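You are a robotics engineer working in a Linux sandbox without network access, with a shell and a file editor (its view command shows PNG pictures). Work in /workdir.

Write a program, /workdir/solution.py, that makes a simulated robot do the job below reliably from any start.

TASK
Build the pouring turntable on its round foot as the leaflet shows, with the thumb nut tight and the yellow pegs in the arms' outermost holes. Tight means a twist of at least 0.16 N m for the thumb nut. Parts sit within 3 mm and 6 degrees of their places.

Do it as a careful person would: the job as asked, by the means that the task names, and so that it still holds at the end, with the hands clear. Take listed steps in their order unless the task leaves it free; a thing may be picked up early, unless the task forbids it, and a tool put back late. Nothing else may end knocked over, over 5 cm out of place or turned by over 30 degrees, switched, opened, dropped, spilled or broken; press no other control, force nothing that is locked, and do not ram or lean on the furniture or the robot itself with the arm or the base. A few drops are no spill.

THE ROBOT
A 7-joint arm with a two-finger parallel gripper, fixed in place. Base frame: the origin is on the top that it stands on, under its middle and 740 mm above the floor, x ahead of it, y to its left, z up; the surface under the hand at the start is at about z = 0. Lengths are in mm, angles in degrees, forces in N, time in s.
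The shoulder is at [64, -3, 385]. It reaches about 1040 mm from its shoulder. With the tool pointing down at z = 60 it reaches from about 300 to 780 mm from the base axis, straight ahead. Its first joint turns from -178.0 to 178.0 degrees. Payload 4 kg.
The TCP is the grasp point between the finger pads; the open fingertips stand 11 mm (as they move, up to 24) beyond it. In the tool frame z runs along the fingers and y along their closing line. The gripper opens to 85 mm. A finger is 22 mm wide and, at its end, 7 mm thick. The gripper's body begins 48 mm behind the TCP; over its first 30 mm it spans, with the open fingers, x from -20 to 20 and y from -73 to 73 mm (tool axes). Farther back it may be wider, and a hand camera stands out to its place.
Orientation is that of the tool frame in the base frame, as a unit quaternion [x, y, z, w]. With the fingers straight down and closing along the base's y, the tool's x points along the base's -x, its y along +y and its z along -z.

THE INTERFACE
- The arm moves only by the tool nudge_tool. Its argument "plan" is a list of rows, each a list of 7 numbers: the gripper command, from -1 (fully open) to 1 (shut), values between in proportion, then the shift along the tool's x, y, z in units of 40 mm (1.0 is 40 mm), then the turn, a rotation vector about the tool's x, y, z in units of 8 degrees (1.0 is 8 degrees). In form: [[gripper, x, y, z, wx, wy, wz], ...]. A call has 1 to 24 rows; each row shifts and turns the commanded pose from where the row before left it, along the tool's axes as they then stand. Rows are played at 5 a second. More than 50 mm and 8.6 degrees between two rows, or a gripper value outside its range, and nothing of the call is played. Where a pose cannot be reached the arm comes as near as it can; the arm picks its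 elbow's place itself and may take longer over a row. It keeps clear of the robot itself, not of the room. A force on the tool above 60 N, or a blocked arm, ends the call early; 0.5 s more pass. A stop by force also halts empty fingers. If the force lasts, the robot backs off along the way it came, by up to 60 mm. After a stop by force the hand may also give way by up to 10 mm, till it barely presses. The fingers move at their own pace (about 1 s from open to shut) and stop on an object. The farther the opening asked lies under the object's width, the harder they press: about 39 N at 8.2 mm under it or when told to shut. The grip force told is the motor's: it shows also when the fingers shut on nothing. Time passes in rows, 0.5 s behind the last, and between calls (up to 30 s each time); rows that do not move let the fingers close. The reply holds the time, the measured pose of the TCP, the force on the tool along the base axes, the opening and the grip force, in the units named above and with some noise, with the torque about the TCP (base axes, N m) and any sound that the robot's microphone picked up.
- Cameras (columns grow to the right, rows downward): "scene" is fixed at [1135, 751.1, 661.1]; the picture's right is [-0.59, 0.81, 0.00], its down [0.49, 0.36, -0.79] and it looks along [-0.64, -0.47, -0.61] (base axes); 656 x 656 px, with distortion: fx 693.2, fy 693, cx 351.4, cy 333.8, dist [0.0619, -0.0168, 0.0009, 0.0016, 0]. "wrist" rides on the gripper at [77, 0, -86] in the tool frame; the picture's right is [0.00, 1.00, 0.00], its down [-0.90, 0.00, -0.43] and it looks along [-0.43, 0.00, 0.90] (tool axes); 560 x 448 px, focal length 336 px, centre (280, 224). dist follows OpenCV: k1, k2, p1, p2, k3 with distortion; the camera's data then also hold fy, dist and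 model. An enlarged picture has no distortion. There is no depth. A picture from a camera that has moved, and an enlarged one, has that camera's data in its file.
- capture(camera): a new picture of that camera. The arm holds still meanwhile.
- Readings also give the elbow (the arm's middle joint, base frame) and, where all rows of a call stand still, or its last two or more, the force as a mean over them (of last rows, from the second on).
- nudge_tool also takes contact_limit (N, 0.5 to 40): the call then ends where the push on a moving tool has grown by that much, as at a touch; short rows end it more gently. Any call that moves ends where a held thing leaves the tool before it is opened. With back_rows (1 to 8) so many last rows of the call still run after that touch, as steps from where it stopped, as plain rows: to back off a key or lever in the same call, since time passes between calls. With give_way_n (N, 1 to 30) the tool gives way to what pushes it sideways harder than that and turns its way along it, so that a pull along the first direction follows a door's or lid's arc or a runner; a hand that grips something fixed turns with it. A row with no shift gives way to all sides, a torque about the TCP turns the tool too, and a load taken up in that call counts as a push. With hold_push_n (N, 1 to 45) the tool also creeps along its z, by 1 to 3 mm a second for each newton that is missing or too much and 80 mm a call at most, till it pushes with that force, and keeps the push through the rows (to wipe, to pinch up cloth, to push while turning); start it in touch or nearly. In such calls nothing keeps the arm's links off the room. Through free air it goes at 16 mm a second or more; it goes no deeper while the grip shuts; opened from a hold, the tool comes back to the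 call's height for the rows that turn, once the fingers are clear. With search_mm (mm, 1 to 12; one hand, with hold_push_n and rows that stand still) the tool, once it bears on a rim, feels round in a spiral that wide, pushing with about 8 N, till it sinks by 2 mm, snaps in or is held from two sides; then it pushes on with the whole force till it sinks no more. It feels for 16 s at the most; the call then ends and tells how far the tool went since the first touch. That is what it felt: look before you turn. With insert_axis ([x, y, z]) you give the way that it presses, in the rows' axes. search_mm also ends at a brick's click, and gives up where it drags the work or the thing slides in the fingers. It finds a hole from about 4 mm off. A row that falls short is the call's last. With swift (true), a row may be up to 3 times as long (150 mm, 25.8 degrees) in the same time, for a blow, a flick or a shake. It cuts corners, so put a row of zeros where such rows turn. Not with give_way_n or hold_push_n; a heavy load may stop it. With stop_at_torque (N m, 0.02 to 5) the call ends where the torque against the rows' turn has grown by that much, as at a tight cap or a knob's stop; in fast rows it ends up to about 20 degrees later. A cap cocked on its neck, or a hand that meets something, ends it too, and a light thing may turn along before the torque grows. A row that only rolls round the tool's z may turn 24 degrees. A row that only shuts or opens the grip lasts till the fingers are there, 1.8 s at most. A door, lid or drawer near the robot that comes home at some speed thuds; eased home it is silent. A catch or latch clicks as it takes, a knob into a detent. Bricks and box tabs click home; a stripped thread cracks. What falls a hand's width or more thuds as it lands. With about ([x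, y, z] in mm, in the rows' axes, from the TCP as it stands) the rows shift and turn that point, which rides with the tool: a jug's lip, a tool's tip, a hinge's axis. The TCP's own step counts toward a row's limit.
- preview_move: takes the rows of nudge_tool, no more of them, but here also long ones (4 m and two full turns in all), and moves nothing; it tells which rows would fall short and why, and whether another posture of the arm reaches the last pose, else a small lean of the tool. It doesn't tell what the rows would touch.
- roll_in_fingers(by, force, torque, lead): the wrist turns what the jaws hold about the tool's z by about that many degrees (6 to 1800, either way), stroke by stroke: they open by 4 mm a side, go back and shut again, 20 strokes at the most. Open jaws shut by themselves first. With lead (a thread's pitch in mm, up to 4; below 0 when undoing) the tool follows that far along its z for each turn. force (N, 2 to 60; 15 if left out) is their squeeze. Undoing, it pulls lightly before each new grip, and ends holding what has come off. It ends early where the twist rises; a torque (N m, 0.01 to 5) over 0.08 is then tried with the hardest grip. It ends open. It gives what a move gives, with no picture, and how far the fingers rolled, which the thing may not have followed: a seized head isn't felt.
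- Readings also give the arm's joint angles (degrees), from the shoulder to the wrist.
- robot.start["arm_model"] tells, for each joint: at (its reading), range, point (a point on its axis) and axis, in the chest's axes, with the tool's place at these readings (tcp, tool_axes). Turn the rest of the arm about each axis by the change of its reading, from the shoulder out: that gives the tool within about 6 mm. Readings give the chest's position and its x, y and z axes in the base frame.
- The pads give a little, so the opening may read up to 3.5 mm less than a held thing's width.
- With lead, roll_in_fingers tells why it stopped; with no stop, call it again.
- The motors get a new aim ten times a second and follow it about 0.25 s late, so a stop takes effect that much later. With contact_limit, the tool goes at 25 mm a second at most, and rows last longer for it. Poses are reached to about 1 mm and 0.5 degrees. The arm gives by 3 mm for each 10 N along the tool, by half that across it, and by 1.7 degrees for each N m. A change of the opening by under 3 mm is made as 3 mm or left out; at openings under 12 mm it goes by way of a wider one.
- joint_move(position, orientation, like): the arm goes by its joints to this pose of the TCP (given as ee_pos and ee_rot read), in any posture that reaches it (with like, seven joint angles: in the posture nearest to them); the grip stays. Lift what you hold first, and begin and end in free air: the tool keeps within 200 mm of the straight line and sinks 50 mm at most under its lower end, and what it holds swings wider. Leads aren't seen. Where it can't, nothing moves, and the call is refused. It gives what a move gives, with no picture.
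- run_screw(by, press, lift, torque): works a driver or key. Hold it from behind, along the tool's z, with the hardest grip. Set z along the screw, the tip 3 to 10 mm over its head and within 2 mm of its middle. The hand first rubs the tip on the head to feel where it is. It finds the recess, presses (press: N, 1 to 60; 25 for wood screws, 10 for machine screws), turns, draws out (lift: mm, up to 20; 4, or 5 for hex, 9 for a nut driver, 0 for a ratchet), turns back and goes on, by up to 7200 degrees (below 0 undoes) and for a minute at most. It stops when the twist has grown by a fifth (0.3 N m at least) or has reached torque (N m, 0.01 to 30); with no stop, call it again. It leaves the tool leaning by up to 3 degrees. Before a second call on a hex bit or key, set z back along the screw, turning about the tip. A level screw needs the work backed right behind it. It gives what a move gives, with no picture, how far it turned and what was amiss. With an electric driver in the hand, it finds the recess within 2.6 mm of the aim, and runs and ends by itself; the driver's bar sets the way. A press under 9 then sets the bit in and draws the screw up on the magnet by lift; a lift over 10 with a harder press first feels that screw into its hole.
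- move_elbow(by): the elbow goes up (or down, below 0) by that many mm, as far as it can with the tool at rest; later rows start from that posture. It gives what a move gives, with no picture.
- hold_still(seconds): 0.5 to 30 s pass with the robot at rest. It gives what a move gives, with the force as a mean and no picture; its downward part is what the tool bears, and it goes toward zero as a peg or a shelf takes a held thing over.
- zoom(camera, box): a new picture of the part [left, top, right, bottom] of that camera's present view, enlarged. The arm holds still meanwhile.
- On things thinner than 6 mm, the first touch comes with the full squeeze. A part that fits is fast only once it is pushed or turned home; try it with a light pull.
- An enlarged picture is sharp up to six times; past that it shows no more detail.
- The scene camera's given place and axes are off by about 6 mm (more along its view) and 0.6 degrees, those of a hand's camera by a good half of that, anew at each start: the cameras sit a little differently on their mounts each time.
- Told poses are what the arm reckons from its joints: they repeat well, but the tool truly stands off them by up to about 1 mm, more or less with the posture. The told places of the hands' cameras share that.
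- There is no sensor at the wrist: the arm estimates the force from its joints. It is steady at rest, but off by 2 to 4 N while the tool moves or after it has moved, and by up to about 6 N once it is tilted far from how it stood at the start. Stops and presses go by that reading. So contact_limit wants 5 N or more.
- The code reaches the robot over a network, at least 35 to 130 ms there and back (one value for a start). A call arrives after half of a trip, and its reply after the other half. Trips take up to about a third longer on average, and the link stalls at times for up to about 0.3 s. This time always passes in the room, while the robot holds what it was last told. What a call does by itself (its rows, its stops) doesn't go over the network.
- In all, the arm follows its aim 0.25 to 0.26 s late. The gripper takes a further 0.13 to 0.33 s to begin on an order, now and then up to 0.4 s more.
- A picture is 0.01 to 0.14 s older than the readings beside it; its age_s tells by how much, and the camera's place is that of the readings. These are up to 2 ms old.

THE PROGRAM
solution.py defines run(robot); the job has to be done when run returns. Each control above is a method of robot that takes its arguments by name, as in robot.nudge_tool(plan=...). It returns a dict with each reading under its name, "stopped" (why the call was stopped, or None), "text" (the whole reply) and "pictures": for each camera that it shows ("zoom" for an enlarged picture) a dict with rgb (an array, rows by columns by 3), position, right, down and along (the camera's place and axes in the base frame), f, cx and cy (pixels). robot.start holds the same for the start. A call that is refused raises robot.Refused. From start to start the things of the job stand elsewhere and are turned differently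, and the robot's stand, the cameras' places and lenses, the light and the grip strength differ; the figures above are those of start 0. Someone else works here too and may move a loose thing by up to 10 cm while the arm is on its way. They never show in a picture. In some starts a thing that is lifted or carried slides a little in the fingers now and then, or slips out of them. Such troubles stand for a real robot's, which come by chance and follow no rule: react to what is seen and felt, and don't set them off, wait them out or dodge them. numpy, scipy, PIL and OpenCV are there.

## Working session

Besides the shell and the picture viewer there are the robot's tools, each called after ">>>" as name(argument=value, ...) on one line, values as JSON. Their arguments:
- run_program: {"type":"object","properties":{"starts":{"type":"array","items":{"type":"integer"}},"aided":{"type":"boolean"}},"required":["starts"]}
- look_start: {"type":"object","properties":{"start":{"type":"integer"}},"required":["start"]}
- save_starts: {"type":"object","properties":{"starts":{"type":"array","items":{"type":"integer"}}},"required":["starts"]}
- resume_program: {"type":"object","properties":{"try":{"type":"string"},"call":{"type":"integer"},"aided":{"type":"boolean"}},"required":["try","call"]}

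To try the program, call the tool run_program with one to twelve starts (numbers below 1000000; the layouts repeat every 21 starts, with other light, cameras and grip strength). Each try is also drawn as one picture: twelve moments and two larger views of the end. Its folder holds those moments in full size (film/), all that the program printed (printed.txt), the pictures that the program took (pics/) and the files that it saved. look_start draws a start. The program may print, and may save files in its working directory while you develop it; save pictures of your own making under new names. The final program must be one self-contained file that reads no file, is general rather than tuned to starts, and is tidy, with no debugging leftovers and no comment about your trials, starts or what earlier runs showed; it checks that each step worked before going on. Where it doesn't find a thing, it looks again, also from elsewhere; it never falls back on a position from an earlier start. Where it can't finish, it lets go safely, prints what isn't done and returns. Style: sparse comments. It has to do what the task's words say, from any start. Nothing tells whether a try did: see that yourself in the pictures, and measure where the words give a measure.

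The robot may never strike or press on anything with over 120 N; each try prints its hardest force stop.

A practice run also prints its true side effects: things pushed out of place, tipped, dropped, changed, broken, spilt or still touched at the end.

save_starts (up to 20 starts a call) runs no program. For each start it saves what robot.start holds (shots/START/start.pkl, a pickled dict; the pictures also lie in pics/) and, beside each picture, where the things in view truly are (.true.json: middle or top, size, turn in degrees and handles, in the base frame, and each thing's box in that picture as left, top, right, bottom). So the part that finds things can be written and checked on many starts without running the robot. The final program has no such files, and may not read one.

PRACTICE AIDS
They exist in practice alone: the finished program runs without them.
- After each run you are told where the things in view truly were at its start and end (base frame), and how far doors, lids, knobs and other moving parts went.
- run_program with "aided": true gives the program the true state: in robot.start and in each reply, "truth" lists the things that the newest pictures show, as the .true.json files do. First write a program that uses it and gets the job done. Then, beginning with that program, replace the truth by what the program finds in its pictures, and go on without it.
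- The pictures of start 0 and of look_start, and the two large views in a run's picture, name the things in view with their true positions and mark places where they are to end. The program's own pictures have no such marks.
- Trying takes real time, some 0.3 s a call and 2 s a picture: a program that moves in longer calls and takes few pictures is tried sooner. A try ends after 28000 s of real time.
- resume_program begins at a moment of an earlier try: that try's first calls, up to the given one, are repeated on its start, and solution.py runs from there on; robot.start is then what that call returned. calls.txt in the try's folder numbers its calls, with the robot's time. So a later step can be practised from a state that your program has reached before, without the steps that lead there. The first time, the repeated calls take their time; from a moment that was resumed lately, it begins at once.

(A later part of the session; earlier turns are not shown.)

```bash
cd /workdir; cat dev/a_vision.py
```

```text
"""Builds the pouring turntable on its foot.

Parts are found by matching their outlines in the wrist camera's pictures. Each
one is measured again in the fingers, set in place by touch, and checked.
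Lengths are in mm and angles in degrees. A part's frame lies in the middle of
its top, with z up.
"""
from contextlib import suppress
from dataclasses import dataclass
from itertools import product
from typing import Callable

import cv2
import numpy as np
from scipy.optimize import least_squares
from scipy.spatial.transform import Rotation

inv = np.linalg.inv
norm = np.linalg.norm

STEEP = 18.0                # a grip that leans more is no good for fitting a part
FIXED = (0, 0, 0)


# ---------------------------------------------------------------- geometry

def rot(vector):
    return Rotation.from_rotvec(vector, degrees=True).as_matrix()


def rotvec(R):
    return Rotation.from_matrix(R).as_rotvec(degrees=True)


def pose(p=(0, 0, 0), R=None):
    T = np.eye(4)
    T[:3, 3] = p
    if R is not None:
        T[:3, :3] = R
    return T


def upright(p, yaw=0.0):
    return pose(p, rot([0, 0, yaw]))


def shifted(T, by):
    return pose(T[:3, 3] + by, T[:3, :3])


def raised(T, by):
    return shifted(T, [0, 0, by])


def apply(T, points):
    return np.asarray(points, float) @ T[:3, :3].T + T[:3, 3]


def heading(yaw):
    return np.array([np.cos(np.radians(yaw)), np.sin(np.radians(yaw)), 0.0])


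def bearing(vector):
    return np.degrees(np.arctan2(vector[1], vector[0]))


def yaw_of(T):
    return bearing(T[:, 0])


def tilt_of(T):
    return np.degrees(np.arccos(np.clip(T[2, 2], -1, 1)))


def lean_of(tool):
    return 180 - tilt_of(tool)


def nearest(angle, to, period):
    """The angle, give or take whole periods, that lies nearest to another."""
    return to + (angle - to + period / 2) % period - period / 2


def pointing(yaw, lean=0.0, toward=0.0):
    """Tool axes: fingers down, camera on the side `yaw`, tips leaning `toward`."""
    return rot(lean * heading(toward - 90)) @ rot([0, 0, yaw]) @ np.diag([1.0, -1, -1])


def fingertip(opening):
    """How far the fingertips stand beyond the TCP."""
    return float(np.interp(opening, [0, 12, 24, 36.5, 50.4, 68, 85.2],
                           [24.1, 24.4, 24.2, 23.2, 21.0, 16.9, 10.8]))


def standoff(tool, by):
    """A pose on the way in: above the tool, or behind it if it leans far."""
    return raised(tool, by) if lean_of(tool) < STEEP else tool @ pose([0, 0, -by])


def gap(a, b):
    """Level distance between two poses."""
    return norm(a[:2, 3] - b[:2, 3])


# ---------------------------------------------------------------- outlines
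# An outline maps the camera's place, in the part's frame, to points and tangents.

def ring(radius, z=0.0, x=0.0, y=0.0, side=0):
    """A level circle; side 1 keeps the half that faces the camera, -1 the other."""
    def outline(eye):
        a = np.linspace(0, 2 * np.pi, int(np.clip(radius * 8, 40, 160)), endpoint=False)
        out = np.stack([np.cos(a), np.sin(a), 0 * a], 1)
        out = out[side * (out @ (eye - [x, y, 0])) >= 0]
        return out * radius + [x, y, z], np.cross([0, 0, 1], out)
    return outline


def cone(tip, base, height):
    """What shows of a cone's base circle, with the lines where its side turns out of sight."""
    slope = (base - tip) / height
    points, tangents = ring(base, -height)(np.zeros(3))

    def outline(eye):
        limit = (tip - slope * eye[2]) / max(norm(eye[:2]), 1e-6)
        if limit < -0.99:
            return points, tangents
        shows = points @ heading(bearing(eye)) > limit * base
        sides = [heading(bearing(eye) + s * np.degrees(np.arccos(min(limit, 1)))) for s in (1, -1)]
        lines = segments([[tip * s, base * s - [0, 0, height]] for s in sides], 0.8)
        return np.vstack([points[shows], lines[0]]), np.vstack([tangents[shows], lines[1]])
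    return outline


def segments(ends, spacing):
    points, tangents = [], []
    for a, b in np.asarray(ends, float):
        n = max(int(norm(b - a) / spacing), 4)
        points.append(a + (b - a) * np.linspace(0.07, 0.93, n)[:, None])
        tangents.append(np.tile((b - a) / norm(b - a), (n, 1)))
    return np.vstack(points), np.vstack(tangents)


def box(half_x, half_y, z=0.0, x=0.0, y=0.0):
    corners = np.array([[1, 1, 0], [-1, 1, 0], [-1, -1, 0], [1, -1, 0]]) * [half_x, half_y, 0]
    corners = corners + [x, y, z]
    edges = segments(np.stack([corners, np.roll(corners, 1, 0)], 1), (half_x + half_y) / 30)
    return lambda eye: edges


def flanks(radius, top, bottom):
    """The two lines where an upright cylinder turns out of sight."""
    def outline(eye):
        spread = np.degrees(np.arccos(min(radius / max(norm(eye[:2]), 1e-6), 1)))
        sides = [heading(bearing(eye) + s * spread) * radius for s in (1, -1)]
        return segments([[s + [0, 0, top], s + [0, 0, bottom]] for s in sides], (top - bottom) / 16)
    return outline


def square_exit(half, top, bottom):
    """As much of a square hole's lower edge as shows through it."""
    points, tangents = box(half, half, bottom)(None)

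    def outline(eye):
        at_top = points + (eye - points) * (top - bottom) / (eye[2] - bottom)
        shows = abs(at_top[:, :2]).max(1) < half - 0.7
        return points[shows], tangents[shows]
    return outline


def peg_profile(eye):
    """A peg on its side with its pin along x, as it covers the plane through its axis."""
    widen = norm(eye[1:]) / eye[2]
    pieces = ((-22, 2, -11, 9), (-11, 9, 11, 9), (13, 4, 21, 4))
    return segments([[(x0, side * r0 * widen, 0), (x1, side * r1 * widen, 0)]
                     for x0, r0, x1, r1 in pieces for side in (1, -1)], 0.6)


def ramp(value, low, high):
    return np.clip((value - low) / (high - low), 0, 1)


# Colour tests take log(R/G), log(B/G) and the brightness against the picture's.
def brass(r, b, light):
    return ramp(light, 0.3, 0.55) * (0.75 + 0.25 * ramp(r - b, 0.05, 0.3))


def pale(r, b, light):
    return ramp(abs(r - b), 0.6, 0.35) * ramp(light, 0.3, 0.55)


def black(r, b, light):
    return ramp(abs(r - b), 0.7, 0.4) * (0.4 + 0.6 * ramp(light, 1.0, 0.65))


def teal(r, b, light):
    return (0.4 + 0.6 * ramp(b - r, 0.0, 0.15)) * ramp(light, 1.1, 0.85)


def orange(r, b, light):
    return ramp(r, 0.2, 0.33)


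def blue(r, b, light):
    return ramp(b - r, 0.3, 0.5)


def any_colour(r, b, light):
    return np.ones_like(r)


def yellow(r, b, light):
    return ramp(-b - 3 * np.maximum(r, 0), 0.25, 0.6)


@dataclass(frozen=True, eq=False)
class Shape:
    name: str
    height: float
    radius: float           # of the piece that a close picture has to show
    colour: Callable
    face: Callable          # points that bear the colour
    outlines: tuple         # level ones, for finding
    edges: tuple = ()       # for measuring, if they differ
    symmetry: float = 0     # 0 if round
    width: float = 0        # between the fingers
    grip: float = 0         # fingertips below the top


def bored_disc(name, radius, height, colour, grip):
    top = (ring(5.3), ring(radius - 0.5))
    return Shape(name, height, radius, colour, ring(radius / 2 + 2.5), top,
                 top + (ring(radius, 0.5 - height, side=1),), width=2 * radius, grip=grip)


def arm(name, radius, colour, outlines, hole_top, peg_holes):
    edges = outlines + (square_exit(9.35, hole_top, hole_top - 6),)
    edges += tuple(ring(4.2, x=side * x) for x in peg_holes for side in (1, -1))
    return Shape(name, 12, radius, colour, box(radius / 2, 10), outlines, edges, symmetry=180, width=32, grip=10)


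SPACER = bored_disc("brass spacer", 12, 12, brass, grip=10)
BEARING = bored_disc("thrust bearing", 18, 11, pale, grip=9)
WASHER = bored_disc("steel washer", 15, 3, pale, grip=2.2)
NUT = Shape("thumb nut", 14, 15, black, ring(9), (ring(4.35), ring(14.6)), width=30, grip=11)
HUB = Shape("hub", 37, 26, black, ring(7), (ring(5.3), box(8, 8), ring(20, -27.5, side=-1)),
            (ring(5.3), box(8, 8), ring(19.5, -27, side=1), ring(20, -36.5, side=1), flanks(20, -28, -36)),
            symmetry=90, width=18, grip=20)
GUARD = Shape("drip guard", 14, 26, pale, ring(16), (box(9.3, 9.3), ring(19.5)),
              (box(9.3, 9.3), square_exit(9.3, 0, -14), ring(62, -11.4, side=-1)),
              symmetry=90, width=40, grip=9.5)
SHORT = arm("short arm", 105, orange, (box(9.35, 9.35, -6), box(42, 16, x=58.4), box(42, 16, x=-58.4)),
            -6, (62, 87))
LONG = arm("long arm", 130, blue, (box(9.35, 9.35), box(126, 16)), 0, (87.3, 112.3))
PEG = Shape("peg", 44, 26, yellow, ring(5, -11), (ring(9, -11, side=-1), ring(9, -33, side=1)),
            (cone(2, 9, 11), ring(9, -33, side=1), ring(2), flanks(9, -11, -33)), width=18, grip=29)
LYING = Shape("fallen peg", 9, 28, yellow, box(11, 4), (peg_profile,), symmetry=360, width=18, grip=7.5)
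ON_SIDE = pose([-22, 0, 0], rot([0, -90, 0]))       # the peg's own frame in that of a fallen one

FOOT = Shape("foot", 104, 85, teal, ring(50, -90), (ring(80, -95),))
CROSS = Shape("crossed arms", 12, 130, blue, box(70, 12),
              (box(126, 16), box(16, 42, y=58.4), box(16, 42, y=-58.4)), symmetry=180)
SPINDLE = Shape("spindle", 104, 13, any_colour, ring(2),
                (ring(3), ring(4, -1.3, side=-1), ring(5, -12.9, side=1)),
                (ring(3), ring(4, -1.3, side=-1), ring(5, -12.9, side=1), flanks(4, -2, -11)))
SHANK = Shape("hub's top", 37, 16, black, ring(7), (box(8.1, 8.1), box(9, 9, -1.2)), symmetry=90)
HOLE = Shape("peg hole", 12, 9, any_colour, ring(2), (ring(4.2),))
RAILS = Shape("rails", 8, 26, any_colour, ring(2), (box(20, 14),), symmetry=180)


# ---------------------------------------------------------------- pictures

MOUNT = pose([77, 0, -86], rot([0, -25.5, 0]) @ rot([0, 0, 90]))


def told_camera(picture):
    axes = np.array([picture["right"], picture["down"], picture["along"]], float).T
    return pose(picture["position"], rot(rotvec(axes)))


@dataclass
class Match:
    pose: np.ndarray
    score: float
    shares: tuple = ()      # of each outline that was seen


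def best_of(matches):
    return max(matches, key=lambda match: match.score)


class View:
    """A picture from the wrist camera, with the poses of the tool and the camera."""

    def __init__(self, picture, tool, mount_error, opening):
        self.tool = tool
        self.camera = tool @ MOUNT @ mount_error
        self.f = picture["f"]
        self.centre = np.array([picture["cx"], picture["cy"]]) - 0.5
        self.rgb = picture["rgb"].astype(np.float32)
        self.size = np.array(self.rgb.shape[1::-1])
        self.tones = cv2.GaussianBlur(np.sqrt(self.rgb + 20), (0, 0), 0.9)
        slopes = [cv2.Sobel(self.tones, cv2.CV_32F, *d, scale=1 / 8) for d in ((1, 0), (0, 1))]
        slope = np.sqrt(sum((s ** 2).sum(2) for s in slopes))
        self.noise = max(float(np.median(slope[slope > 1e-4])), 0.008) if slope.max() > 1e-4 else 1.0
        self.light = float(np.percentile(self.rgb.mean(2), 70)) + 6
        self.clear = self._clear_of_fingers(opening)

    def _clear_of_fingers(self, opening):
        mask = np.ones(self.rgb.shape[:2], np.float32)
        tip, half = fingertip(opening), opening / 2
        for side in (1, -1):
            corners = [[x, side * y, z] for z, reach, out in ((tip, 11, 8), (tip - 40, 18, 45), (-60, 20, 60))
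                       for x in (reach, -reach) for y in (half - 1, half + out)]
            hull = cv2.convexHull(self.project(apply(self.tool, corners)).astype(np.int32))
            cv2.fillConvexPoly(mask, hull, 0)
        return mask

    def project(self, points):
        v = (np.asarray(points) - self.camera[:3, 3]) @ self.camera[:3, :3]
        return self.centre + self.f * v[..., :2] / np.maximum(v[..., 2:], 1)

    def at_height(self, T, z):
        """The pose at height z that shows at the same place as T."""
        ray = T[:3, 3] - self.camera[:3, 3]
        return shifted(T, ray * (z - T[2, 3]) / ray[2])

    def pixel_size(self, point):
        return norm(point - self.camera[:3, 3]) / self.f

    @staticmethod
    def sample(image, pixels):
        pixels = pixels.astype(np.float32)
        return cv2.remap(image, pixels[..., 0], pixels[..., 1], cv2.INTER_LINEAR)

    def flatten(self, image, T, z, half, step):
        """The picture redrawn on the plane at height z of frame T."""
        K = np.array([[self.f, 0, self.centre[0]], [0, self.f, self.centre[1]], [0, 0, 1]])
        grid = np.array([[step, 0, -half * step], [0, step, -half * step], [0, 0, z], [0, 0, 1]])
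        H = K @ (inv(self.camera) @ T)[:3] @ grid
        return cv2.warpPerspective(image, H, (2 * half + 1,) * 2,
                                   flags=cv2.INTER_LINEAR | cv2.WARP_INVERSE_MAP)

    def _edge_field(self, T, z, half, step):
        """Edge directions on a plane, as doubled angles, of length 1 at clear edges."""
        zoom = step / self.pixel_size(T[:3, 3])
        tones = cv2.GaussianBlur(self.tones, (0, 0), zoom / 2) if zoom > 1.5 else self.tones
        flat = self.flatten(tones, T, z, half, step)
        seen = cv2.erode(self.flatten(self.clear, T, z, half, step), np.ones((5, 5))) > 0.99
        gx, gy = (cv2.Sobel(flat, cv2.CV_32F, *d, scale=1 / 8) for d in ((1, 0), (0, 1)))
        xx, yy, xy = ((a * b).sum(2) for a, b in ((gx, gx), (gy, gy), (gx, gy)))
        floor = (3 * np.sqrt(np.median((xx + yy)[seen])) + 0.01) ** 2 if seen.any() else 1
        weight = seen / (xx + yy + floor)
        return [(c * weight).astype(np.float32) for c in (yy - xx, -2 * xy)]

    def scan(self, shape, T, reach, turn=180, count=1):
        """The best places for a shape within `reach` and `turn` of T, in T's plane."""
        eye = apply(inv(T), self.camera[:3, 3])
        outlines = [o(eye) for o in shape.outlines]
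        face = shape.face(eye)[0]
        extent = max(norm(p[:, :2], axis=1).max() for p, _ in outlines)
        step = max(0.8 * self.pixel_size(T[:3, 3]), extent / 90, extent * reach / 15000, reach / 330, 0.15)
        margin, inner = int(extent / step) + 2, int(reach / step) + 1
        half = margin + inner
        fields = {z: self._edge_field(T, z, half, step) for z in {round(p[0, 2], 1) for p, _ in outlines}}
        rgb = cv2.GaussianBlur(self.flatten(self.rgb, T, face[0, 2], half, step), (0, 0), 1) + 6
        tint = shape.colour(np.log(rgb[..., 0] / rgb[..., 1]), np.log(rgb[..., 2] / rgb[..., 1]),
                            rgb.mean(2) / self.light).astype(np.float32)

        def correlate(image, points, values):
            stamp = np.zeros((2 * margin + 1,) * 2, np.float32)
            col, row = np.round(points[:, :2] / step + margin).astype(int).T
            np.add.at(stamp, (row, col), values / len(points))
            return cv2.matchTemplate(image, stamp, cv2.TM_CCORR)

        yaws = [0.0]
        if shape.symmetry:
            span = min(turn, shape.symmetry / 2)
            lever = {90: 12, 360: 18}.get(shape.symmetry, extent)
            yaws = np.linspace(-span, span, 2 * int(span / np.degrees(2 * step / lever)) + 3)
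        best = np.full((2 * inner + 1,) * 2, -1, np.float32)
        best_yaw = np.zeros_like(best)
        for yaw in yaws:
            R = rot([0, 0, yaw])
            score = 1.0
            for outline in shape.outlines:
                points, tangents = (v @ R.T for v in outline(R.T @ eye))
                doubled = 2 * np.arctan2(tangents[:, 1], tangents[:, 0])
                cos, sin = fields[round(points[0, 2], 1)]
                agreement = correlate(cos, points, np.cos(doubled)) + correlate(sin, points, np.sin(doubled))
                score = score * np.maximum(agreement, 0.05)
            score = score ** (1 / len(outlines)) * correlate(tint, face @ R.T, 1.0)
            best_yaw[score > best] = yaw
            best = np.maximum(best, score)
        matches = []
        for _ in range(count):
            row, col = np.unravel_index(best.argmax(), best.shape)
            place = upright([(col - inner) * step, (row - inner) * step, 0], best_yaw[row, col])
            matches.append(Match(T @ place, float(best[row, col])))
            cv2.circle(best, (int(col), int(row)), int(max(shape.width, 20) / step), -1, -1)
        return matches

    def _edges(self, points, tangents, reach):
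        """For each model point: the edge across its outline, the normal there, and if one was found."""
        pixels = self.project(points)
        along = self.project(points + 0.05 * tangents) - pixels
        along /= norm(along, axis=1, keepdims=True) + 1e-9
        normals = along[:, ::-1] * [1, -1]
        steps = np.arange(-reach - 1, reach + 1.01, 0.5)
        lines = pixels[:, None] + normals[:, None] * steps[:, None]
        profile = sum(self.sample(self.tones, lines + s * along[:, None]) for s in (-1.5, 0, 1.5)) / 3
        slope = norm(profile[:, 2:] - profile[:, :-2], axis=2)
        left, mid, right = slope[:, :-2], slope[:, 1:-1], slope[:, 2:]
        offsets = steps[2:-2]
        peaks = (mid >= left) & (mid > right) & (mid > 2.2 * self.noise)
        k = (peaks * np.sqrt(mid) * np.exp(-(offsets / reach) ** 2)).argmax(1)
        i = np.arange(len(k))
        bend = np.minimum(left[i, k] - 2 * mid[i, k] + right[i, k], -1e-9)
        offset = offsets[k] + np.clip(0.25 * (left[i, k] - right[i, k]) / bend, -0.25, 0.25)
        visible = self.sample(self.clear, pixels[:, None])[:, 0] > 0.5
        visible &= ((pixels > reach + 4) & (pixels < self.size - reach - 5)).all(1)
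        return pixels + normals * offset[:, None], normals, visible, visible & peaks[i, k]

    def fit(self, shape, T, shift, turn, prior=None, reach=1.5, axes=None):
        """Draws a shape from T onto the edges. `shift` and `turn` tell how far,
        along and about `axes`, it is likely to lie from the prior pose."""
        prior = T if prior is None else prior
        axes = np.eye(3) if axes is None else axes
        sigma = np.maximum(np.r_[shift, turn], 1e-4)
        size = self.pixel_size(T[:3, 3])

        def placed(x):
            return pose(prior[:3, 3] + axes @ x[:3], rot(axes @ x[3:]) @ prior[:3, :3])

        x = np.r_[axes.T @ (T[:3, 3] - prior[:3, 3]), axes.T @ rotvec(T[:3, :3] @ prior[:3, :3].T)]
        for span in (reach, reach, 0.7, 0.4, 0.25, 0.25):
            span = round(max(span / size, 2.5))
            T = placed(x)
            eye = apply(inv(T), self.camera[:3, 3])
            outlines = [o(eye) for o in shape.edges or shape.outlines]
            points, tangents = (np.vstack(v) for v in zip(*outlines))
            edges, normals, visible, found = self._edges(apply(T, points), tangents @ T[:3, :3].T, span)

            def misses(x):
                return ((self.project(apply(placed(x), points)) - edges) * normals).sum(1)

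            for _ in range(4):
                miss = misses(x)
                J = np.stack([(misses(x + d) - miss) / 0.01 for d in np.eye(6) * 0.01], 1)
                weight = found * 0.5 / (1 + (miss / max(span / 4, 0.7)) ** 2) ** 2
                x = x - np.linalg.solve(J.T @ (J * weight[:, None]) + np.diag(sigma ** -2),
                                        J.T @ (weight * miss) + x / sigma ** 2)
        hit = found & (abs(misses(x)) < 0.7 + 0.14 / size)
        cuts = np.cumsum([len(p) for p, _ in outlines])[:-1]
        shares = tuple(h.sum() / v.sum() if v.sum() > 0.15 * len(v) + 3 else np.nan
                       for h, v in zip(np.split(hit, cuts), np.split(visible, cuts)))
        score = 0.0 if visible.sum() < 30 or np.isnan(shares).all() else float(np.nanmean(shares))
        return Match(placed(x), score, shares)
```

```bash
cd /workdir; cat dev/b_hand.py; cat dev/z_debug.py
```

```text
# ---------------------------------------------------------------- the hand

class Trouble(Exception):
    """A step that could not be done."""


class Missing(Trouble):
    """A part that was looked for in vain."""


def hand_points(opening):
    """Points on the fingers, the gripper's body and the camera, in the tool frame."""
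    tip, half = fingertip(opening), opening / 2
    layers = [(tip, 11, half, half + 8), (tip - 12, 11, half, half + 9), (tip - 24, 11, half, half + 14),
              (tip - 36, 13, half, half + 24), (tip - 48, 15, half, half + 32), (-36, 18, half, 55 + half / 3),
              (-48, 20, 0, 66 + half / 6), (-62, 20, 0, 66 + half / 6), (-78, 38, 0, 60), (-100, 45, 0, 45)]
    points = [(x, side * y, z) for z, wide, inner, outer in layers for side in (1, -1)
              for x in (-wide, 0, wide) for y in np.linspace(inner, outer, 4)]
    return np.array(points + list(product((55, 78, 100), (-45, -22, 0, 22, 45), (-75, -90, -105))))


class Hand:
    """Moves the tool to poses in the base frame and takes its pictures."""

    def __init__(self, robot):
        self.robot = robot
        self.command = -1.0
        self.mount_error = np.eye(4)
        self.offsets = []
        self.read(robot.start)
        self.aim = self.pose
        self.lens = robot.start["pictures"]["wrist"]
        model = robot.start["arm_model"]
        shoulder, elbow, wrist = (np.array(model["point"][i]) for i in (1, 3, 5))
        self.shoulder = np.r_[model["point"][0][:2], shoulder[2]] + robot.start["chest position"]
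        self.upper_arm, self.forearm = norm(elbow - shoulder), norm(wrist - elbow)
        self.length = norm(model["tcp"] - wrist)

    def read(self, reply):
        """Takes in a reply; tells why the move fell short, if it did."""
        self.reply = reply
        self.pose = pose(reply["ee_pos"], Rotation.from_quat(reply["ee_rot"]).as_matrix())
        self.opening = reply["gripper_width"]
        self.joints = reply["joint angles"]
        return reply["stopped"] or ("out of reach" if "out of reach" in reply["text"] else None)

    def outward(self, point):
        return bearing(point[:3] - self.shoulder)

    def wrist(self, T):
        return apply(T, [0, 0, -self.length]) - self.shoulder

    def reaches(self, T):
        return norm(self.wrist(T)) < self.upper_arm + self.forearm - 16

    def within_reach(self, T):
        while not self.reaches(T):
            T = shifted(T, -5 * self.wrist(T) / norm(self.wrist(T)))
        return T

    def bend(self, T):
        """The wrist's bend in the arm's plane. Where it passes zero, the wrist flips over."""
        wrist = self.wrist(T)
        span = norm(wrist)
        cosine = (self.forearm ** 2 + span ** 2 - self.upper_arm ** 2) / (2 * self.forearm * span)
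        forearm = np.arcsin(np.clip(cosine, -1, 1)) + np.arcsin(wrist[2] / span)
        return np.degrees(forearm - np.arctan2(T[:3, 2] @ heading(bearing(wrist)), -T[2, 2]))

    def comfortable(self, tip, yaw, beyond=0.0):
        """The pose, leaning no more than it must, whose point `beyond` the TCP is at `tip`."""
        out = self.outward(tip)
        near = self.reaches(pose(tip + [0, 0, beyond], pointing(yaw)))
        toward = nearest(yaw, out + 180, 180) if near else out
        for lean in np.arange(0, 18 if near else 50, 0.5):
            T = pose(tip, pointing(yaw, lean, toward)) @ pose([0, 0, -beyond])
            if self.reaches(T) and self.bend(T) > 9:
                break
        return T

    def path(self, start, goal, twist, step):
        """Poses up to the goal, and the wrist's twist there; it turns away from its stop."""
        yaws = [nearest(yaw_of(T), self.outward(T[:, 3]) + by, 360) for T, by in ((start, twist), (goal, 0))]
        leans = [rot([0, 0, -yaw]) @ T[:3, :3] for yaw, T in zip(yaws, (start, goal))]
        swing, way = rotvec(leans[1] @ leans[0].T), goal[:3, 3] - start[:3, 3]
        if abs(nearest(yaws[1] - yaws[0], 0, 360)) < 5:
            yaws[1] = nearest(yaws[1], yaws[0], 360)
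        count = int(max(norm(way) / step, (abs(yaws[1] - yaws[0]) + norm(swing)) / 8)) + 1
        poses = [pose(start[:3, 3] + t * way,
                      rot([0, 0, yaws[0] + t * (yaws[1] - yaws[0])]) @ rot(t * swing) @ leans[0])
                 for t in np.linspace(0, 1, count + 1)[1:]]
        return poses, yaws[1] - self.outward(goal[:, 3])

    def play(self, poses, **options):
        """Runs through the poses; tells why it stopped, if it did."""
        for first in range(0, len(poses), 24):
            chain = [self.aim] + poses[first:first + 24]
            steps = [inv(a) @ b for a, b in zip(chain, chain[1:])]
            plan = [[self.command, *map(float, s[:3, 3] / 40), *map(float, rotvec(s[:3, :3]) / 8)]
                    for s in steps]
            stopped = self.read(self.robot.nudge_tool(plan=plan, **options))
            self.aim = chain[-1]
            if stopped:
                self.aim = self.pose
                if "row's line" in stopped:
                    way = chain[-1][:3, 3] - chain[0][:3, 3]
                    row = min(chain, key=lambda T: norm(T[:3, 3] - self.pose[:3, 3]))
                    self.aim = shifted(row, way * (way @ (self.pose - row)[:3, 3]) / max(way @ way, 1e-6))
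                return stopped
        return None

    def feel(self, *goals, step=40.0, settle=0, **options):
        """Moves through the goals; tells why it stopped, if it did."""
        poses, twist = [self.aim], self.joints[6]
        for goal in goals:
            more, twist = self.path(poses[-1], goal, twist, step)
            poses += more
        return self.play(poses[1:] + poses[-1:] * settle, **options)

    def move(self, *goals, **options):
        stopped = self.feel(*goals, **options)
        if stopped:
            raise Trouble(f"the hand did not get there ({stopped})")
        if options.get("settle"):
            self.trim()

    def trim(self):
        """Takes up the difference between where the resting tool is and where it was sent."""
        error = self.pose[:3, 3] - self.aim[:3, 3]
        twist = rotvec(self.pose[:3, :3] @ self.aim[:3, :3].T)
        self.aim = pose(self.aim[:3, 3] + 0.7 * error, rot(0.5 * twist) @ self.aim[:3, :3])

    def flipped(self):
        return abs(self.joints[4]) > 100 or self.joints[5] < -5

    def unflip(self, place):
        """Brings the wrist back to its usual side, at a place in free air."""
        out = self.outward(place)
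        T = pose(place, pointing(out))
        self.read(self.robot.joint_move(position=[float(v) for v in place],
                                        orientation=Rotation.from_matrix(T[:3, :3]).as_quat().tolist(),
                                        like=[float(out), 15.0, 0.0, 115.0, 0.0, 45.0, 0.0]))
        self.aim = self.pose

    def set_opening(self, opening):
        self.command = float(np.clip(1 - opening / 42.5, -1, 1))

    def grip(self, opening):
        self.set_opening(opening)
        self.play([self.aim])

    def look(self, point=None, radius=0.0):
        """A picture, enlarged to `radius` round a point if one is given."""
        if point is None:
            picture = self.robot.capture(camera="wrist")["pictures"]["wrist"]
        else:
            size = np.array(self.lens["rgb"].shape[1::-1])
            v = apply(inv(self.pose @ MOUNT @ self.mount_error), point)
            depth = max(v[2], 20)
            middle = [self.lens["cx"], self.lens["cy"]] + self.lens["f"] * v[:2] / depth
            half = size / 2 * np.clip(self.lens["f"] * radius / depth / (size[1] / 2), 1 / 6, 0.9)
            middle = np.clip(middle, half, size - half)
            corners = [int(round(c)) for c in np.r_[middle - half, middle + half]]
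            picture = self.robot.zoom(camera="wrist", box=corners)["pictures"]["zoom"]
        tool = told_camera(picture) @ inv(MOUNT)
        self.offsets.append(self.pose[:3, 3] - tool[:3, 3])
        return View(picture, shifted(tool, np.median(self.offsets, axis=0)), self.mount_error, self.opening)


# ---- debug hooks
import pickle as _pk, time as _time
from PIL import Image as _Im
np.set_printoptions(suppress=True, linewidth=220, precision=2)
_n = [0]
_log = open('log.txt', 'a')
_t0 = _time.time()
def _w(*a):
    _log.write(' '.join(str(x) for x in a) + '\n'); _log.flush()
def note(*a):
    _w('*', *a)
_print = print
def print(*a):
    _w('PRINT', *a); _print(*a)
_fit, _scan, _look, _read = View.fit, View.scan, Hand.look, Hand.read
def _look2(self, *a, **k):
    v = _look(self, *a, **k); _n[0] += 1; v.n = _n[0]; v.k = 0
    _pk.dump(dict(picture=dict(rgb=v.rgb.astype(np.uint8), f=v.f, cx=v.centre[0] + .5, cy=v.centre[1] + .5), camera=v.camera, tool=v.tool, opening=self.opening, truth=self.reply.get('truth')), open(f'v{v.n:03d}.pkl', 'wb'))
    _w(f'  [v{v.n} t={self.reply["t"]} real={_time.time() - _t0:.0f} off={self.offsets[-1]} noise={v.noise:.3f} light={v.light:.0f}]')
    return v
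def _fit2(self, shape, T, *a, **k):
    m = _fit(self, shape, T, *a, **k)
    _w(f'    fit v{self.n} {shape.name}: {m.pose[:3,3]} yaw {yaw_of(m.pose):.1f} tilt {tilt_of(m.pose):.1f} score {m.score:.2f} {np.array(m.shares)}')
    if m.score < getattr(self, 'drawn', -1) - .1: return m
    self.drawn = m.score
    im = self.rgb.astype(np.uint8); eye = apply(inv(m.pose), self.camera[:3, 3])
    for o in shape.edges or shape.outlines:
        for u in self.project(apply(m.pose, o(eye)[0])):
            if 0 <= u[0] < im.shape[1] - 1 and 0 <= u[1] < im.shape[0] - 1: cv2.circle(im, (int(round(u[0])), int(round(u[1]))), 1, (255, 0, 255), -1)
    cv2.putText(im, f'v{self.n} {shape.name} {m.score:.2f}', (5, 22), 0, .8, (0, 255, 0), 2)
    _Im.fromarray(im).save(f'o{self.n:03d}.jpg', quality=85)
    return m
def _scan2(self, shape, *a, **k):
    ms = _scan(self, shape, *a, **k)
    _w(f'    scan v{self.n} {shape.name}:', ' '.join(f'{m.pose[:3,3].round(0)}@{yaw_of(m.pose):.0f}={m.score:.2f}' for m in ms))
    return ms
def _read2(self, reply):
    r = _read(self, reply)
    extra = [l for l in reply['text'].split('\n') if not l.startswith(('t:', 'ee_', 'ft_', 'torque', 'gripper_', 'joint', 'elbow', 'chest', 'mean force'))]
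    _w('  >> t', reply['t'], reply['ee_pos'], f'yaw {yaw_of(self.pose):.0f} F', reply['ft_force'], 'w', reply['gripper_width'], 'j', [int(j) for j in self.joints], ('!! ' + str([e[:170] for e in extra])) if extra else '')
    return r
View.fit, View.scan, Hand.look, Hand.read = _fit2, _scan2, _look2, _read2
```

```bash
cd /workdir; sed -n 1,370p dev/c_job.py
```

```text
# ---------------------------------------------------------------- the job

STACK = (SPACER, BEARING, HUB, GUARD, SHORT, LONG, WASHER, NUT)
ARMS = (SHORT, LONG)
# Heights of the parts' tops when in place, and how far above that a part may be let go.
SEATS = {FOOT: 104.0, SPACER: 40.0, BEARING: 51.0, HUB: 88.0, GUARD: 75.0, SHORT: 87.0, LONG: 87.0,
         WASHER: 91.0, NUT: 106.0, PEG: 120.0}
SLACK = {SPACER: 18, BEARING: 25, HUB: 30, GUARD: 16, SHORT: 5, LONG: 3, WASHER: 3, NUT: 10.5, PEG: 0.5}
PEG_HOLES = ((0, 87.0), (0, -87.0), (112.3, 0), (-112.3, 0))    # in the long arm's frame
PIN = 11.0                  # length of a peg's pin
BOARD = 9.0                 # height of the boards
STANDS = {PEG: 12.0, WASHER: 17.0}      # heights of the pegs' rack and the washer's rails
DECKS = {FOOT: (14.0, 80.0), GUARD: (63.6, 62.0), SHORT: (87.0, 126.0)}     # height and radius
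PLATE = (120.0, 216.0)      # corner of the robot's plate, which overhangs the table
LEAFLET = (720.0, 110.0)    # x and y that the leaflet's lower edge does not pass
PALM = 42.0                 # room between the fingers, behind the TCP
CRUISE = 175.0
ARM_HOLD = 32.0             # the arms are held this far from their middles
TORQUE = 0.22
NUDGES = ((0, 0), (0, 0), (0.6, 0.3), (-0.6, -0.3), (-0.3, 0.6), (0.3, -0.6), (1.2, 0), (-1.2, 0))
SURVEYS = (((560, 320, 90), (230, 340, 90)),
           ((600, 300, 20), (400, 420, 90), (190, 400, 120)),
           ((520, 170, -40), (330, 300, 160), (130, 380, 60)))


def plausible(T):
    """How far to trust a match there: the leaflet, with its pictures of the parts, stands on the far side."""
    x, y = T[:2, 3]
    if not (-80 < x < 1000 and 10 < y < 540):
        return 0.0
    return 0.7 if x < LEAFLET[0] and y < LEAFLET[1] else 1.0


def width_in(shape, part, tool):
    endwise = shape is LYING and abs(part[:3, 0] @ tool[:3, 1]) > 0.7
    return PEG.height if endwise else shape.width


def run_up(shape, tool):
    """How far from a grasp the straight way in begins."""
    return max(shape.grip + 10, 30) if lean_of(tool) < STEEP else 120


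def sight_line(tool, part):
    return np.linspace(apply(tool, MOUNT[:3, 3]), part[:3, 3], 40)[:-3]


def locate_camera(sights, axis):
    """The camera's error on its mount and the spindle's top, from views and where each shows that top."""
    def misses(x):
        out = []
        for view, seen in sights:
            v = apply(inv(view.tool @ MOUNT @ pose(x[:3], rot(x[3:6]))), x[6:])
            out += list((v - seen * v[2] / seen[2])[:2] / 0.12)
        return np.r_[out, x[:3] / [3.5, 3.5, 7], x[3:6] / 0.35, (x[8] - FOOT.height) / 0.4]

    x = np.r_[np.zeros(6), axis[:3, 3]]
    for _ in range(3):
        x = least_squares(misses, x).x
        for i, (view, _) in enumerate(sights):
            view.camera = view.tool @ MOUNT @ pose(x[:3], rot(x[3:6]))
            top = view.fit(SPINDLE, pose(x[6:]), (5, 5, 0), FIXED, reach=0.8).pose
            sights[i] = view, apply(inv(view.camera), top[:3, 3])
    result = least_squares(misses, x)
    note("calibration", result.x.round(2), (result.fun[:8] * 0.12).round(2))
    if abs(result.fun[:2 * len(sights)]).max() > 3:
        raise Trouble("the sights of the spindle do not agree")
    return pose(result.x[:3], rot(result.x[3:6])), pose(result.x[6:])


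class Builder:
    def __init__(self, robot):
        self.robot = robot
        self.hand = Hand(robot)
        self.views = []         # the last survey
        self.emptied = []       # places emptied since then
        self.origins = {}       # where each part was first picked up
        self.placed = {}
        self.pegs_in = 0
        self.axis = None        # the spindle's top
        self.held = None        # the held part's pose in the tool frame
        self.width = 0.0        # between the fingers
        self.put_by = None      # where the part in work was set down
        self.failed = []        # grasps that did not work on it
        self.calibrated = self.foot_lost = self.at_seat = self.tight = False

    # ---- getting about

    def travel(self, goal, *further):
        hand = self.hand
        if hand.flipped():
            self.rise()
            place = hand.shoulder * [1, 1, 0] + 330 * heading(hand.outward(hand.aim[:, 3])) + [0, 0, 260]
            hand.move(pose(place, hand.aim[:3, :3]))
            hand.unflip(place)
        top = CRUISE
        if gap(hand.aim, goal) < 40 and norm(rotvec(goal[:3, :3] @ hand.aim[:3, :3].T)) < 20:
            top = min(max(hand.aim[2, 3], goal[2, 3]), CRUISE)
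        ways = [hand.within_reach(raised(end, top - end[2, 3])) for end in (hand.aim, goal) if top - end[2, 3] > 1]
        hand.move(*ways, goal, *further, settle=3)

    def rise(self):
        hand = self.hand
        hand.feel(hand.within_reach(raised(hand.aim, max(CRUISE - hand.aim[2, 3], 0))), step=20)

    def peg_seat(self, index):
        hole = apply(self.placed[LONG], [*PEG_HOLES[index], 0])
        return pose([hole[0], hole[1], SEATS[PEG]])

    def pegs(self):
        return [self.peg_seat(i) for i in range(self.pegs_in)]

    def room(self, points, part):
        """The least distance from points round a part to what is built, the robot's plate and the leaflet."""
        x, y, z = points.T

        def column(middle, radius, bottom, top):
            return np.max([np.hypot(x - middle[0, 3], y - middle[1, 3]) - radius, bottom - z, z - top], 0)

        gaps = [np.max([x - PLATE[0], y - PLATE[1], 68 - z, z - 104], 0),
                np.maximum(x - LEAFLET[0], y + z / 2 - min(LEAFLET[1], part[1, 3] - 6)),
                column(self.axis, 80, -20, 14), column(self.axis, 20, 0, 62), column(self.axis, 6, 0, 104)]
        gaps += [column(peg, 9, 87, 120) for peg in self.pegs()]
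        gaps += [column(self.axis, radius, bottom, top) for shape, radius, bottom, top
                 in ((HUB, 13, 0, 87), (GUARD, 62, 56, 64), (NUT, 15, 87, 106)) if shape in self.placed]
        for shape in ARMS:
            if shape in self.placed:
                inside = apply(inv(self.placed[shape]), points) + [0, 0, 6]
                gaps.append((abs(inside) - [shape.radius - 4, 16, 6]).max(1))
        return np.min(gaps)

    def decks(self):
        """Heights and radii of the built faces that a part may have fallen on."""
        return [deck for shape, deck in DECKS.items() if shape is FOOT or shape in self.placed]

    # ---- finding things

    def survey(self, places):
        self.views, self.emptied = [], []
        if self.held is None:
            self.hand.set_opening(85)
        for x, y, yaw in places:
            self.travel(pose([x, y, 325], pointing(yaw)))
            self.views.append(self.hand.look())

    def candidates(self, shape, top, near_axis=0.0):
        """Matches in the survey at that height: anywhere, or within a distance of the axis."""
        found = []
        for view in self.views:
            middle = self.axis[:3, 3] if near_axis else view.tool[:3, 3] - 30 * view.tool[:3, 0]
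            fitted = [view.at_height(raised(peg, -22), top - (22 if shape is PEG else 0)) for peg in self.pegs()]
            found += [Match(m.pose, m.score * plausible(m.pose))
                      for m in view.scan(shape, pose([*middle[:2], top]), near_axis or 360, count=2 + 6 * bool(shape.colour is yellow))
                      if all(gap(m.pose, peg) > 16 for peg in fitted)]
        distinct = []
        for match in sorted(found, key=lambda m: -m.score):
            if match.score > 0.35 and all(gap(match.pose, m.pose) > 15 for m in distinct):
                distinct.append(match)
        return distinct

    def see_spindle(self, reach=10):
        shape = NUT if self.tight else SPINDLE
        top = raised(self.axis, SEATS.get(shape, FOOT.height) - self.axis[2, 3])
        view = self.hand.look(top[:3, 3] - [0, 0, 5], shape.radius + reach / 2)
        start = view.scan(shape, top, reach)[0]
        match = view.fit(shape, start.pose, (9, 9, 0 if self.calibrated else 6), FIXED, reach=0.8)
        self.foot_lost = start.score < 0.35 or match.score < 0.45
        if self.foot_lost:
            raise Trouble("the spindle is not where it was")
        self.axis = pose([*match.pose[:2, 3], FOOT.height])
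        return view, apply(inv(view.camera), match.pose[:3, 3])

    def find_foot(self):
        uppermost = next((s for s in (LONG, SHORT, GUARD) if s in self.placed), FOOT)
        for places in SURVEYS:
            self.survey(places)
            for match in self.candidates(CROSS if uppermost is LONG else uppermost, SEATS[uppermost])[:2]:
                self.axis = pose([*match.pose[:2, 3], FOOT.height])
                self.travel(pose(self.axis[:3, 3] + [0, 0, 140], pointing(90)))
                with suppress(Trouble):
                    sight = self.see_spindle(18)
                    if uppermost in self.placed:
                        yaw = nearest(yaw_of(match.pose), yaw_of(self.placed[uppermost]), 180)
                        self.placed[uppermost] = upright([*self.axis[:2, 3], SEATS[uppermost]], yaw)
                    return sight
        raise Trouble("the foot was not found")

    def calibrate(self):
        """Finds the camera's true place on the hand from several sights of the spindle."""
        sights = [self.find_foot()]
        axis = self.axis
        for yaw in (170, 80, -10):
            self.axis = axis
            self.hand.move(pose(axis[:3, 3] + [0, 0, 35], pointing(yaw)), settle=3)
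            sights.append(self.see_spindle(18))
        self.hand.mount_error, self.axis = locate_camera(sights, axis)
        self.calibrated = True
        for view in self.views:
            view.camera = view.tool @ MOUNT @ self.hand.mount_error

    def measure(self, shape, guess, reach):
        """The part's pose from a close picture, or None if it is not there."""
        if shape in ARMS:
            view = self.hand.look()
        else:
            view = self.hand.look(guess[:3, 3] - [0, 0, shape.height / 3], shape.radius + 0.7 * reach)
        self.close_view = view
        turn = 5 if shape.symmetry else 0
        sweep = 12 if shape in ARMS else 180
        levels = [STANDS.get(shape, BOARD), BOARD, 0]
        levels += [height for height, radius in self.decks() if gap(guess, self.axis) < radius + 15]
        tops = [level + shape.height for level in levels]
        fits = []
        for top in dict.fromkeys([guess[2, 3], *tops, 20 + shape.height]):
            if abs(top - guess[2, 3]) > 30:
                continue
            start = view.scan(shape, view.at_height(guess, top), reach, sweep)[0]
            if start.score > 0.2:
                fits.append(view.fit(shape, start.pose, (5, 5, 5), (0, 0, turn)))
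                if fits[-1].score > 0.8:
                    break
        if not fits:
            return None
        match = best_of(fits)
        if match.score < 0.75 and shape is not LYING:
            tilted = view.fit(shape, match.pose, (5, 5, 5), (8, 8, turn), reach=2.5)
            if tilted.score > max(match.score + 0.15, 0.6):
                return tilted.pose
        if match.score < 0.55:
            return None
        top = min(tops, key=lambda top: abs(top - match.pose[2, 3]))
        if abs(top - match.pose[2, 3]) < (5 if shape is LYING else 1.5):
            match = view.fit(shape, view.at_height(match.pose, top), (5, 5, 0.1), (0, 0, turn))
        return match.pose

    def close_look(self, shape, guess):
        if shape in ARMS and gap(guess, self.axis) > 250 and lean_of(self.grasp_pose(shape, guess)) > 10:
            guess = self.pull_in(shape, guess)
        hand = self.hand
        T = self.grasp_pose(shape, guess)
        places = [standoff(T, max(height - T[2, 3], 45)) for height in (95, CRUISE) if lean_of(T) < STEEP]
        for yaw in hand.outward(guess[:, 3]) + np.arange(-150, 151, 30):
            aside = pose([*(guess[:2, 3] + 110 * heading(yaw)[:2]), CRUISE], pointing(yaw))
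            if hand.reaches(aside) and hand.bend(aside) > 5:
                places.append(aside)
        T = max(places or [raised(T, CRUISE)], key=lambda T: min(
            self.room(apply(T, hand_points(85)), guess), self.room(sight_line(T, guess), guess) + 8, 20))
        hand.set_opening(85 if shape in ARMS or gap(T, guess) > 100 else shape.width + 30)
        self.travel(hand.within_reach(T))
        return self.measure(shape, guess, 20)

    def guesses(self, shape):
        """The ways and places in which the part may lie, the likeliest first."""
        if self.put_by:
            guess, self.put_by = self.put_by, None
            yield guess
        for places in (None,) + SURVEYS:
            levels = [(shape, STANDS.get(shape, BOARD), 0)]
            if places:
                self.survey(places)
                fallen = LYING if shape is PEG else shape
                levels += [(LYING, BOARD, 0)] * (shape is PEG) + [(fallen, *deck) for deck in self.decks()[1:]]
            found = [(s, m) for s, level, radius in levels for m in self.candidates(s, level + s.height, radius)
                     if all(gap(m.pose, place) > 12 for place in self.emptied)]
            for s, match in sorted(found, key=lambda f: -f[1].score)[:3 if places else 1]:
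                yield s, match.pose

    def find(self, shape):
        for lying_as, guess in self.guesses(shape):
            part = self.close_look(lying_as, guess)
            if part is not None and all(norm((part - peg)[:3, 3]) > 12 for peg in self.pegs()):
                return lying_as, part
        raise Missing(f"the {shape.name} was not found")

    # ---- picking up

    def grips(self, shape, part, yaw):
        """The tool's yaws that suit the part, each with the point between the fingertips."""
        out = self.hand.outward(part[:, 3])
        step = 180
        if yaw is None and shape.symmetry and shape is not GUARD:
            step = min(shape.symmetry, 180)
            yaw = nearest(yaw_of(part), out + (70 if shape in ARMS else 0), step)
        elif yaw is None:
            yaw, step = out, 30
        yaws = [yaw + turn for turn in sorted(range(step - 180, 181, step), key=abs)]
        offsets = [(yaw, -ARM_HOLD if shape in ARMS else 0) for yaw in yaws]
        if shape is LYING:
            offsets += [(yaw + 90, by) for yaw in yaws for by in (5, -5)]
        return [(yaw, part[:3, 3] - [0, 0, shape.grip] + by * heading(yaw))
                for yaw, by in offsets if abs(nearest(yaw - out, 0, 360)) <= 160]

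    def grasps(self, shape, part, yaw):
        """Tool poses that take the part, the straightest first, each with the lean it is given."""
        hand = self.hand
        grips = self.grips(shape, part, yaw)
        for lean in (0, 12, 24, 36, 48):
            for side, (yaw, tip) in product((180, 0, 135, -135, 45, -45, 90, -90) if lean else (0,), grips):
                width = width_in(shape, part, pose(R=pointing(yaw)))
                R = pointing(yaw, lean, yaw + side)
                corner = -7 * np.sign(R[2, 0].round(3))
                T = pose(tip, R) @ pose([-corner, 0, -fingertip(width)]) if lean else hand.comfortable(tip, yaw, fingertip(width))
                dip = (11 - abs(corner)) * abs(T[2, 0]) + (width / 2 + 9) * abs(T[2, 1])
                camera = apply(T, [100, 0, -75])[2]
                if not lean or dip < shape.grip + 1 and camera > 25 and hand.reaches(T) and hand.bend(T) > 5:
                    yield raised(T, max(dip - 1, 0)), lean

    def grasp_pose(self, shape, part, yaw=None):
        """The straightest grasp with room for the hand and the camera's view that has not failed yet."""
        rated = []
        for T, lean in self.grasps(shape, part, yaw):
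            start = standoff(T, run_up(shape, T))
            way = [standoff(T, by) for by in range(0, int(run_up(shape, T)), 10)]
            way += [raised(start, by) for by in range(0, 90, 10)]
            body = hand_points(width_in(shape, part, T) + 10)
            points = np.vstack([apply(place, body) for place in way] + [sight_line(standoff(T, 30), part)])
            points[:, 2] = np.maximum(points[:, 2], part[2, 3] - shape.height + 6)
            room = self.room(points, part)
            failures = sum(gap(T, other) < 4 and abs(T[:3, 1] @ other[:3, 1]) > 0.8 for other in self.failed)
            if room > 4 and not failures or gap(part, self.axis) < 3:
                return T
            rated.append((min(room, 4) - lean / 10 - 8 * failures, T))
        return max(rated, key=lambda rating: rating[0])[1]

    def pull_in(self, shape, part):
        """Slides an arm that lies too far out for a straight grip toward the robot."""
        hand = self.hand
        across = nearest(yaw_of(part) + 90, hand.outward(part[:3, 3]), 180)
        out = heading(across)
        need = 0
        while lean_of(self.grasp_pose(shape, shifted(part, -need * out))) > (7 if shape is SHORT else 3) and need < 95:
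            need += 5
        corner = part[:3, 3] + out * (shape.width / 2 + 13) - [0, 0, 9]
        for lean in range(10, 50):
            behind = pose(corner, pointing(across, lean, across)) @ pose([11, 0, -fingertip(60)])
            if hand.reaches(behind):
                break
        hand.set_opening(60)
        self.travel(shifted(behind, -50 * behind[:3, 2] + [0, 0, 10]))
        for closer in (0, 5, 9):
            place = shifted(behind, -closer * out)
            hand.move(raised(place, 14), step=10, settle=2)
            hand.feel(place, step=4, settle=1, contact_limit=6)
            above = hand.pose[2, 3] - place[2, 3]
            if above < 6.5:
                break
        else:
            raise Trouble(f"there is no room behind the {shape.name}")
        hand.move(shifted(raised(behind, max(above, 0)), -(need + 7) * out), step=10)
        hand.move(shifted(hand.aim, 8 * out), shifted(hand.aim, 8 * out + [0, 0, 50]))
        return shifted(part, -need * out)

    def holds(self):
        return self.hand.command == 1 and -4 < self.hand.opening - self.width < 1.7

    def close_on(self, shape, part, T):
        hand = self.hand

        def lowest(tool):
            return apply(tool, hand_points(hand.opening))[:, 2].min() - (part[2, 3] - shape.height)

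        hand.move(standoff(T, 8), step=8, contact_limit=8)
        by_touch = shape in (WASHER, LYING) and lowest(T) > -3
        if by_touch and hand.feel(T, raised(T, -lowest(T) - 4), step=3, settle=1, contact_limit=6):
            if lowest(hand.pose) > 5:
                raise Trouble(f"the fingers met something beside the {shape.name}")
            part = raised(part, lowest(hand.pose))
        else:
```

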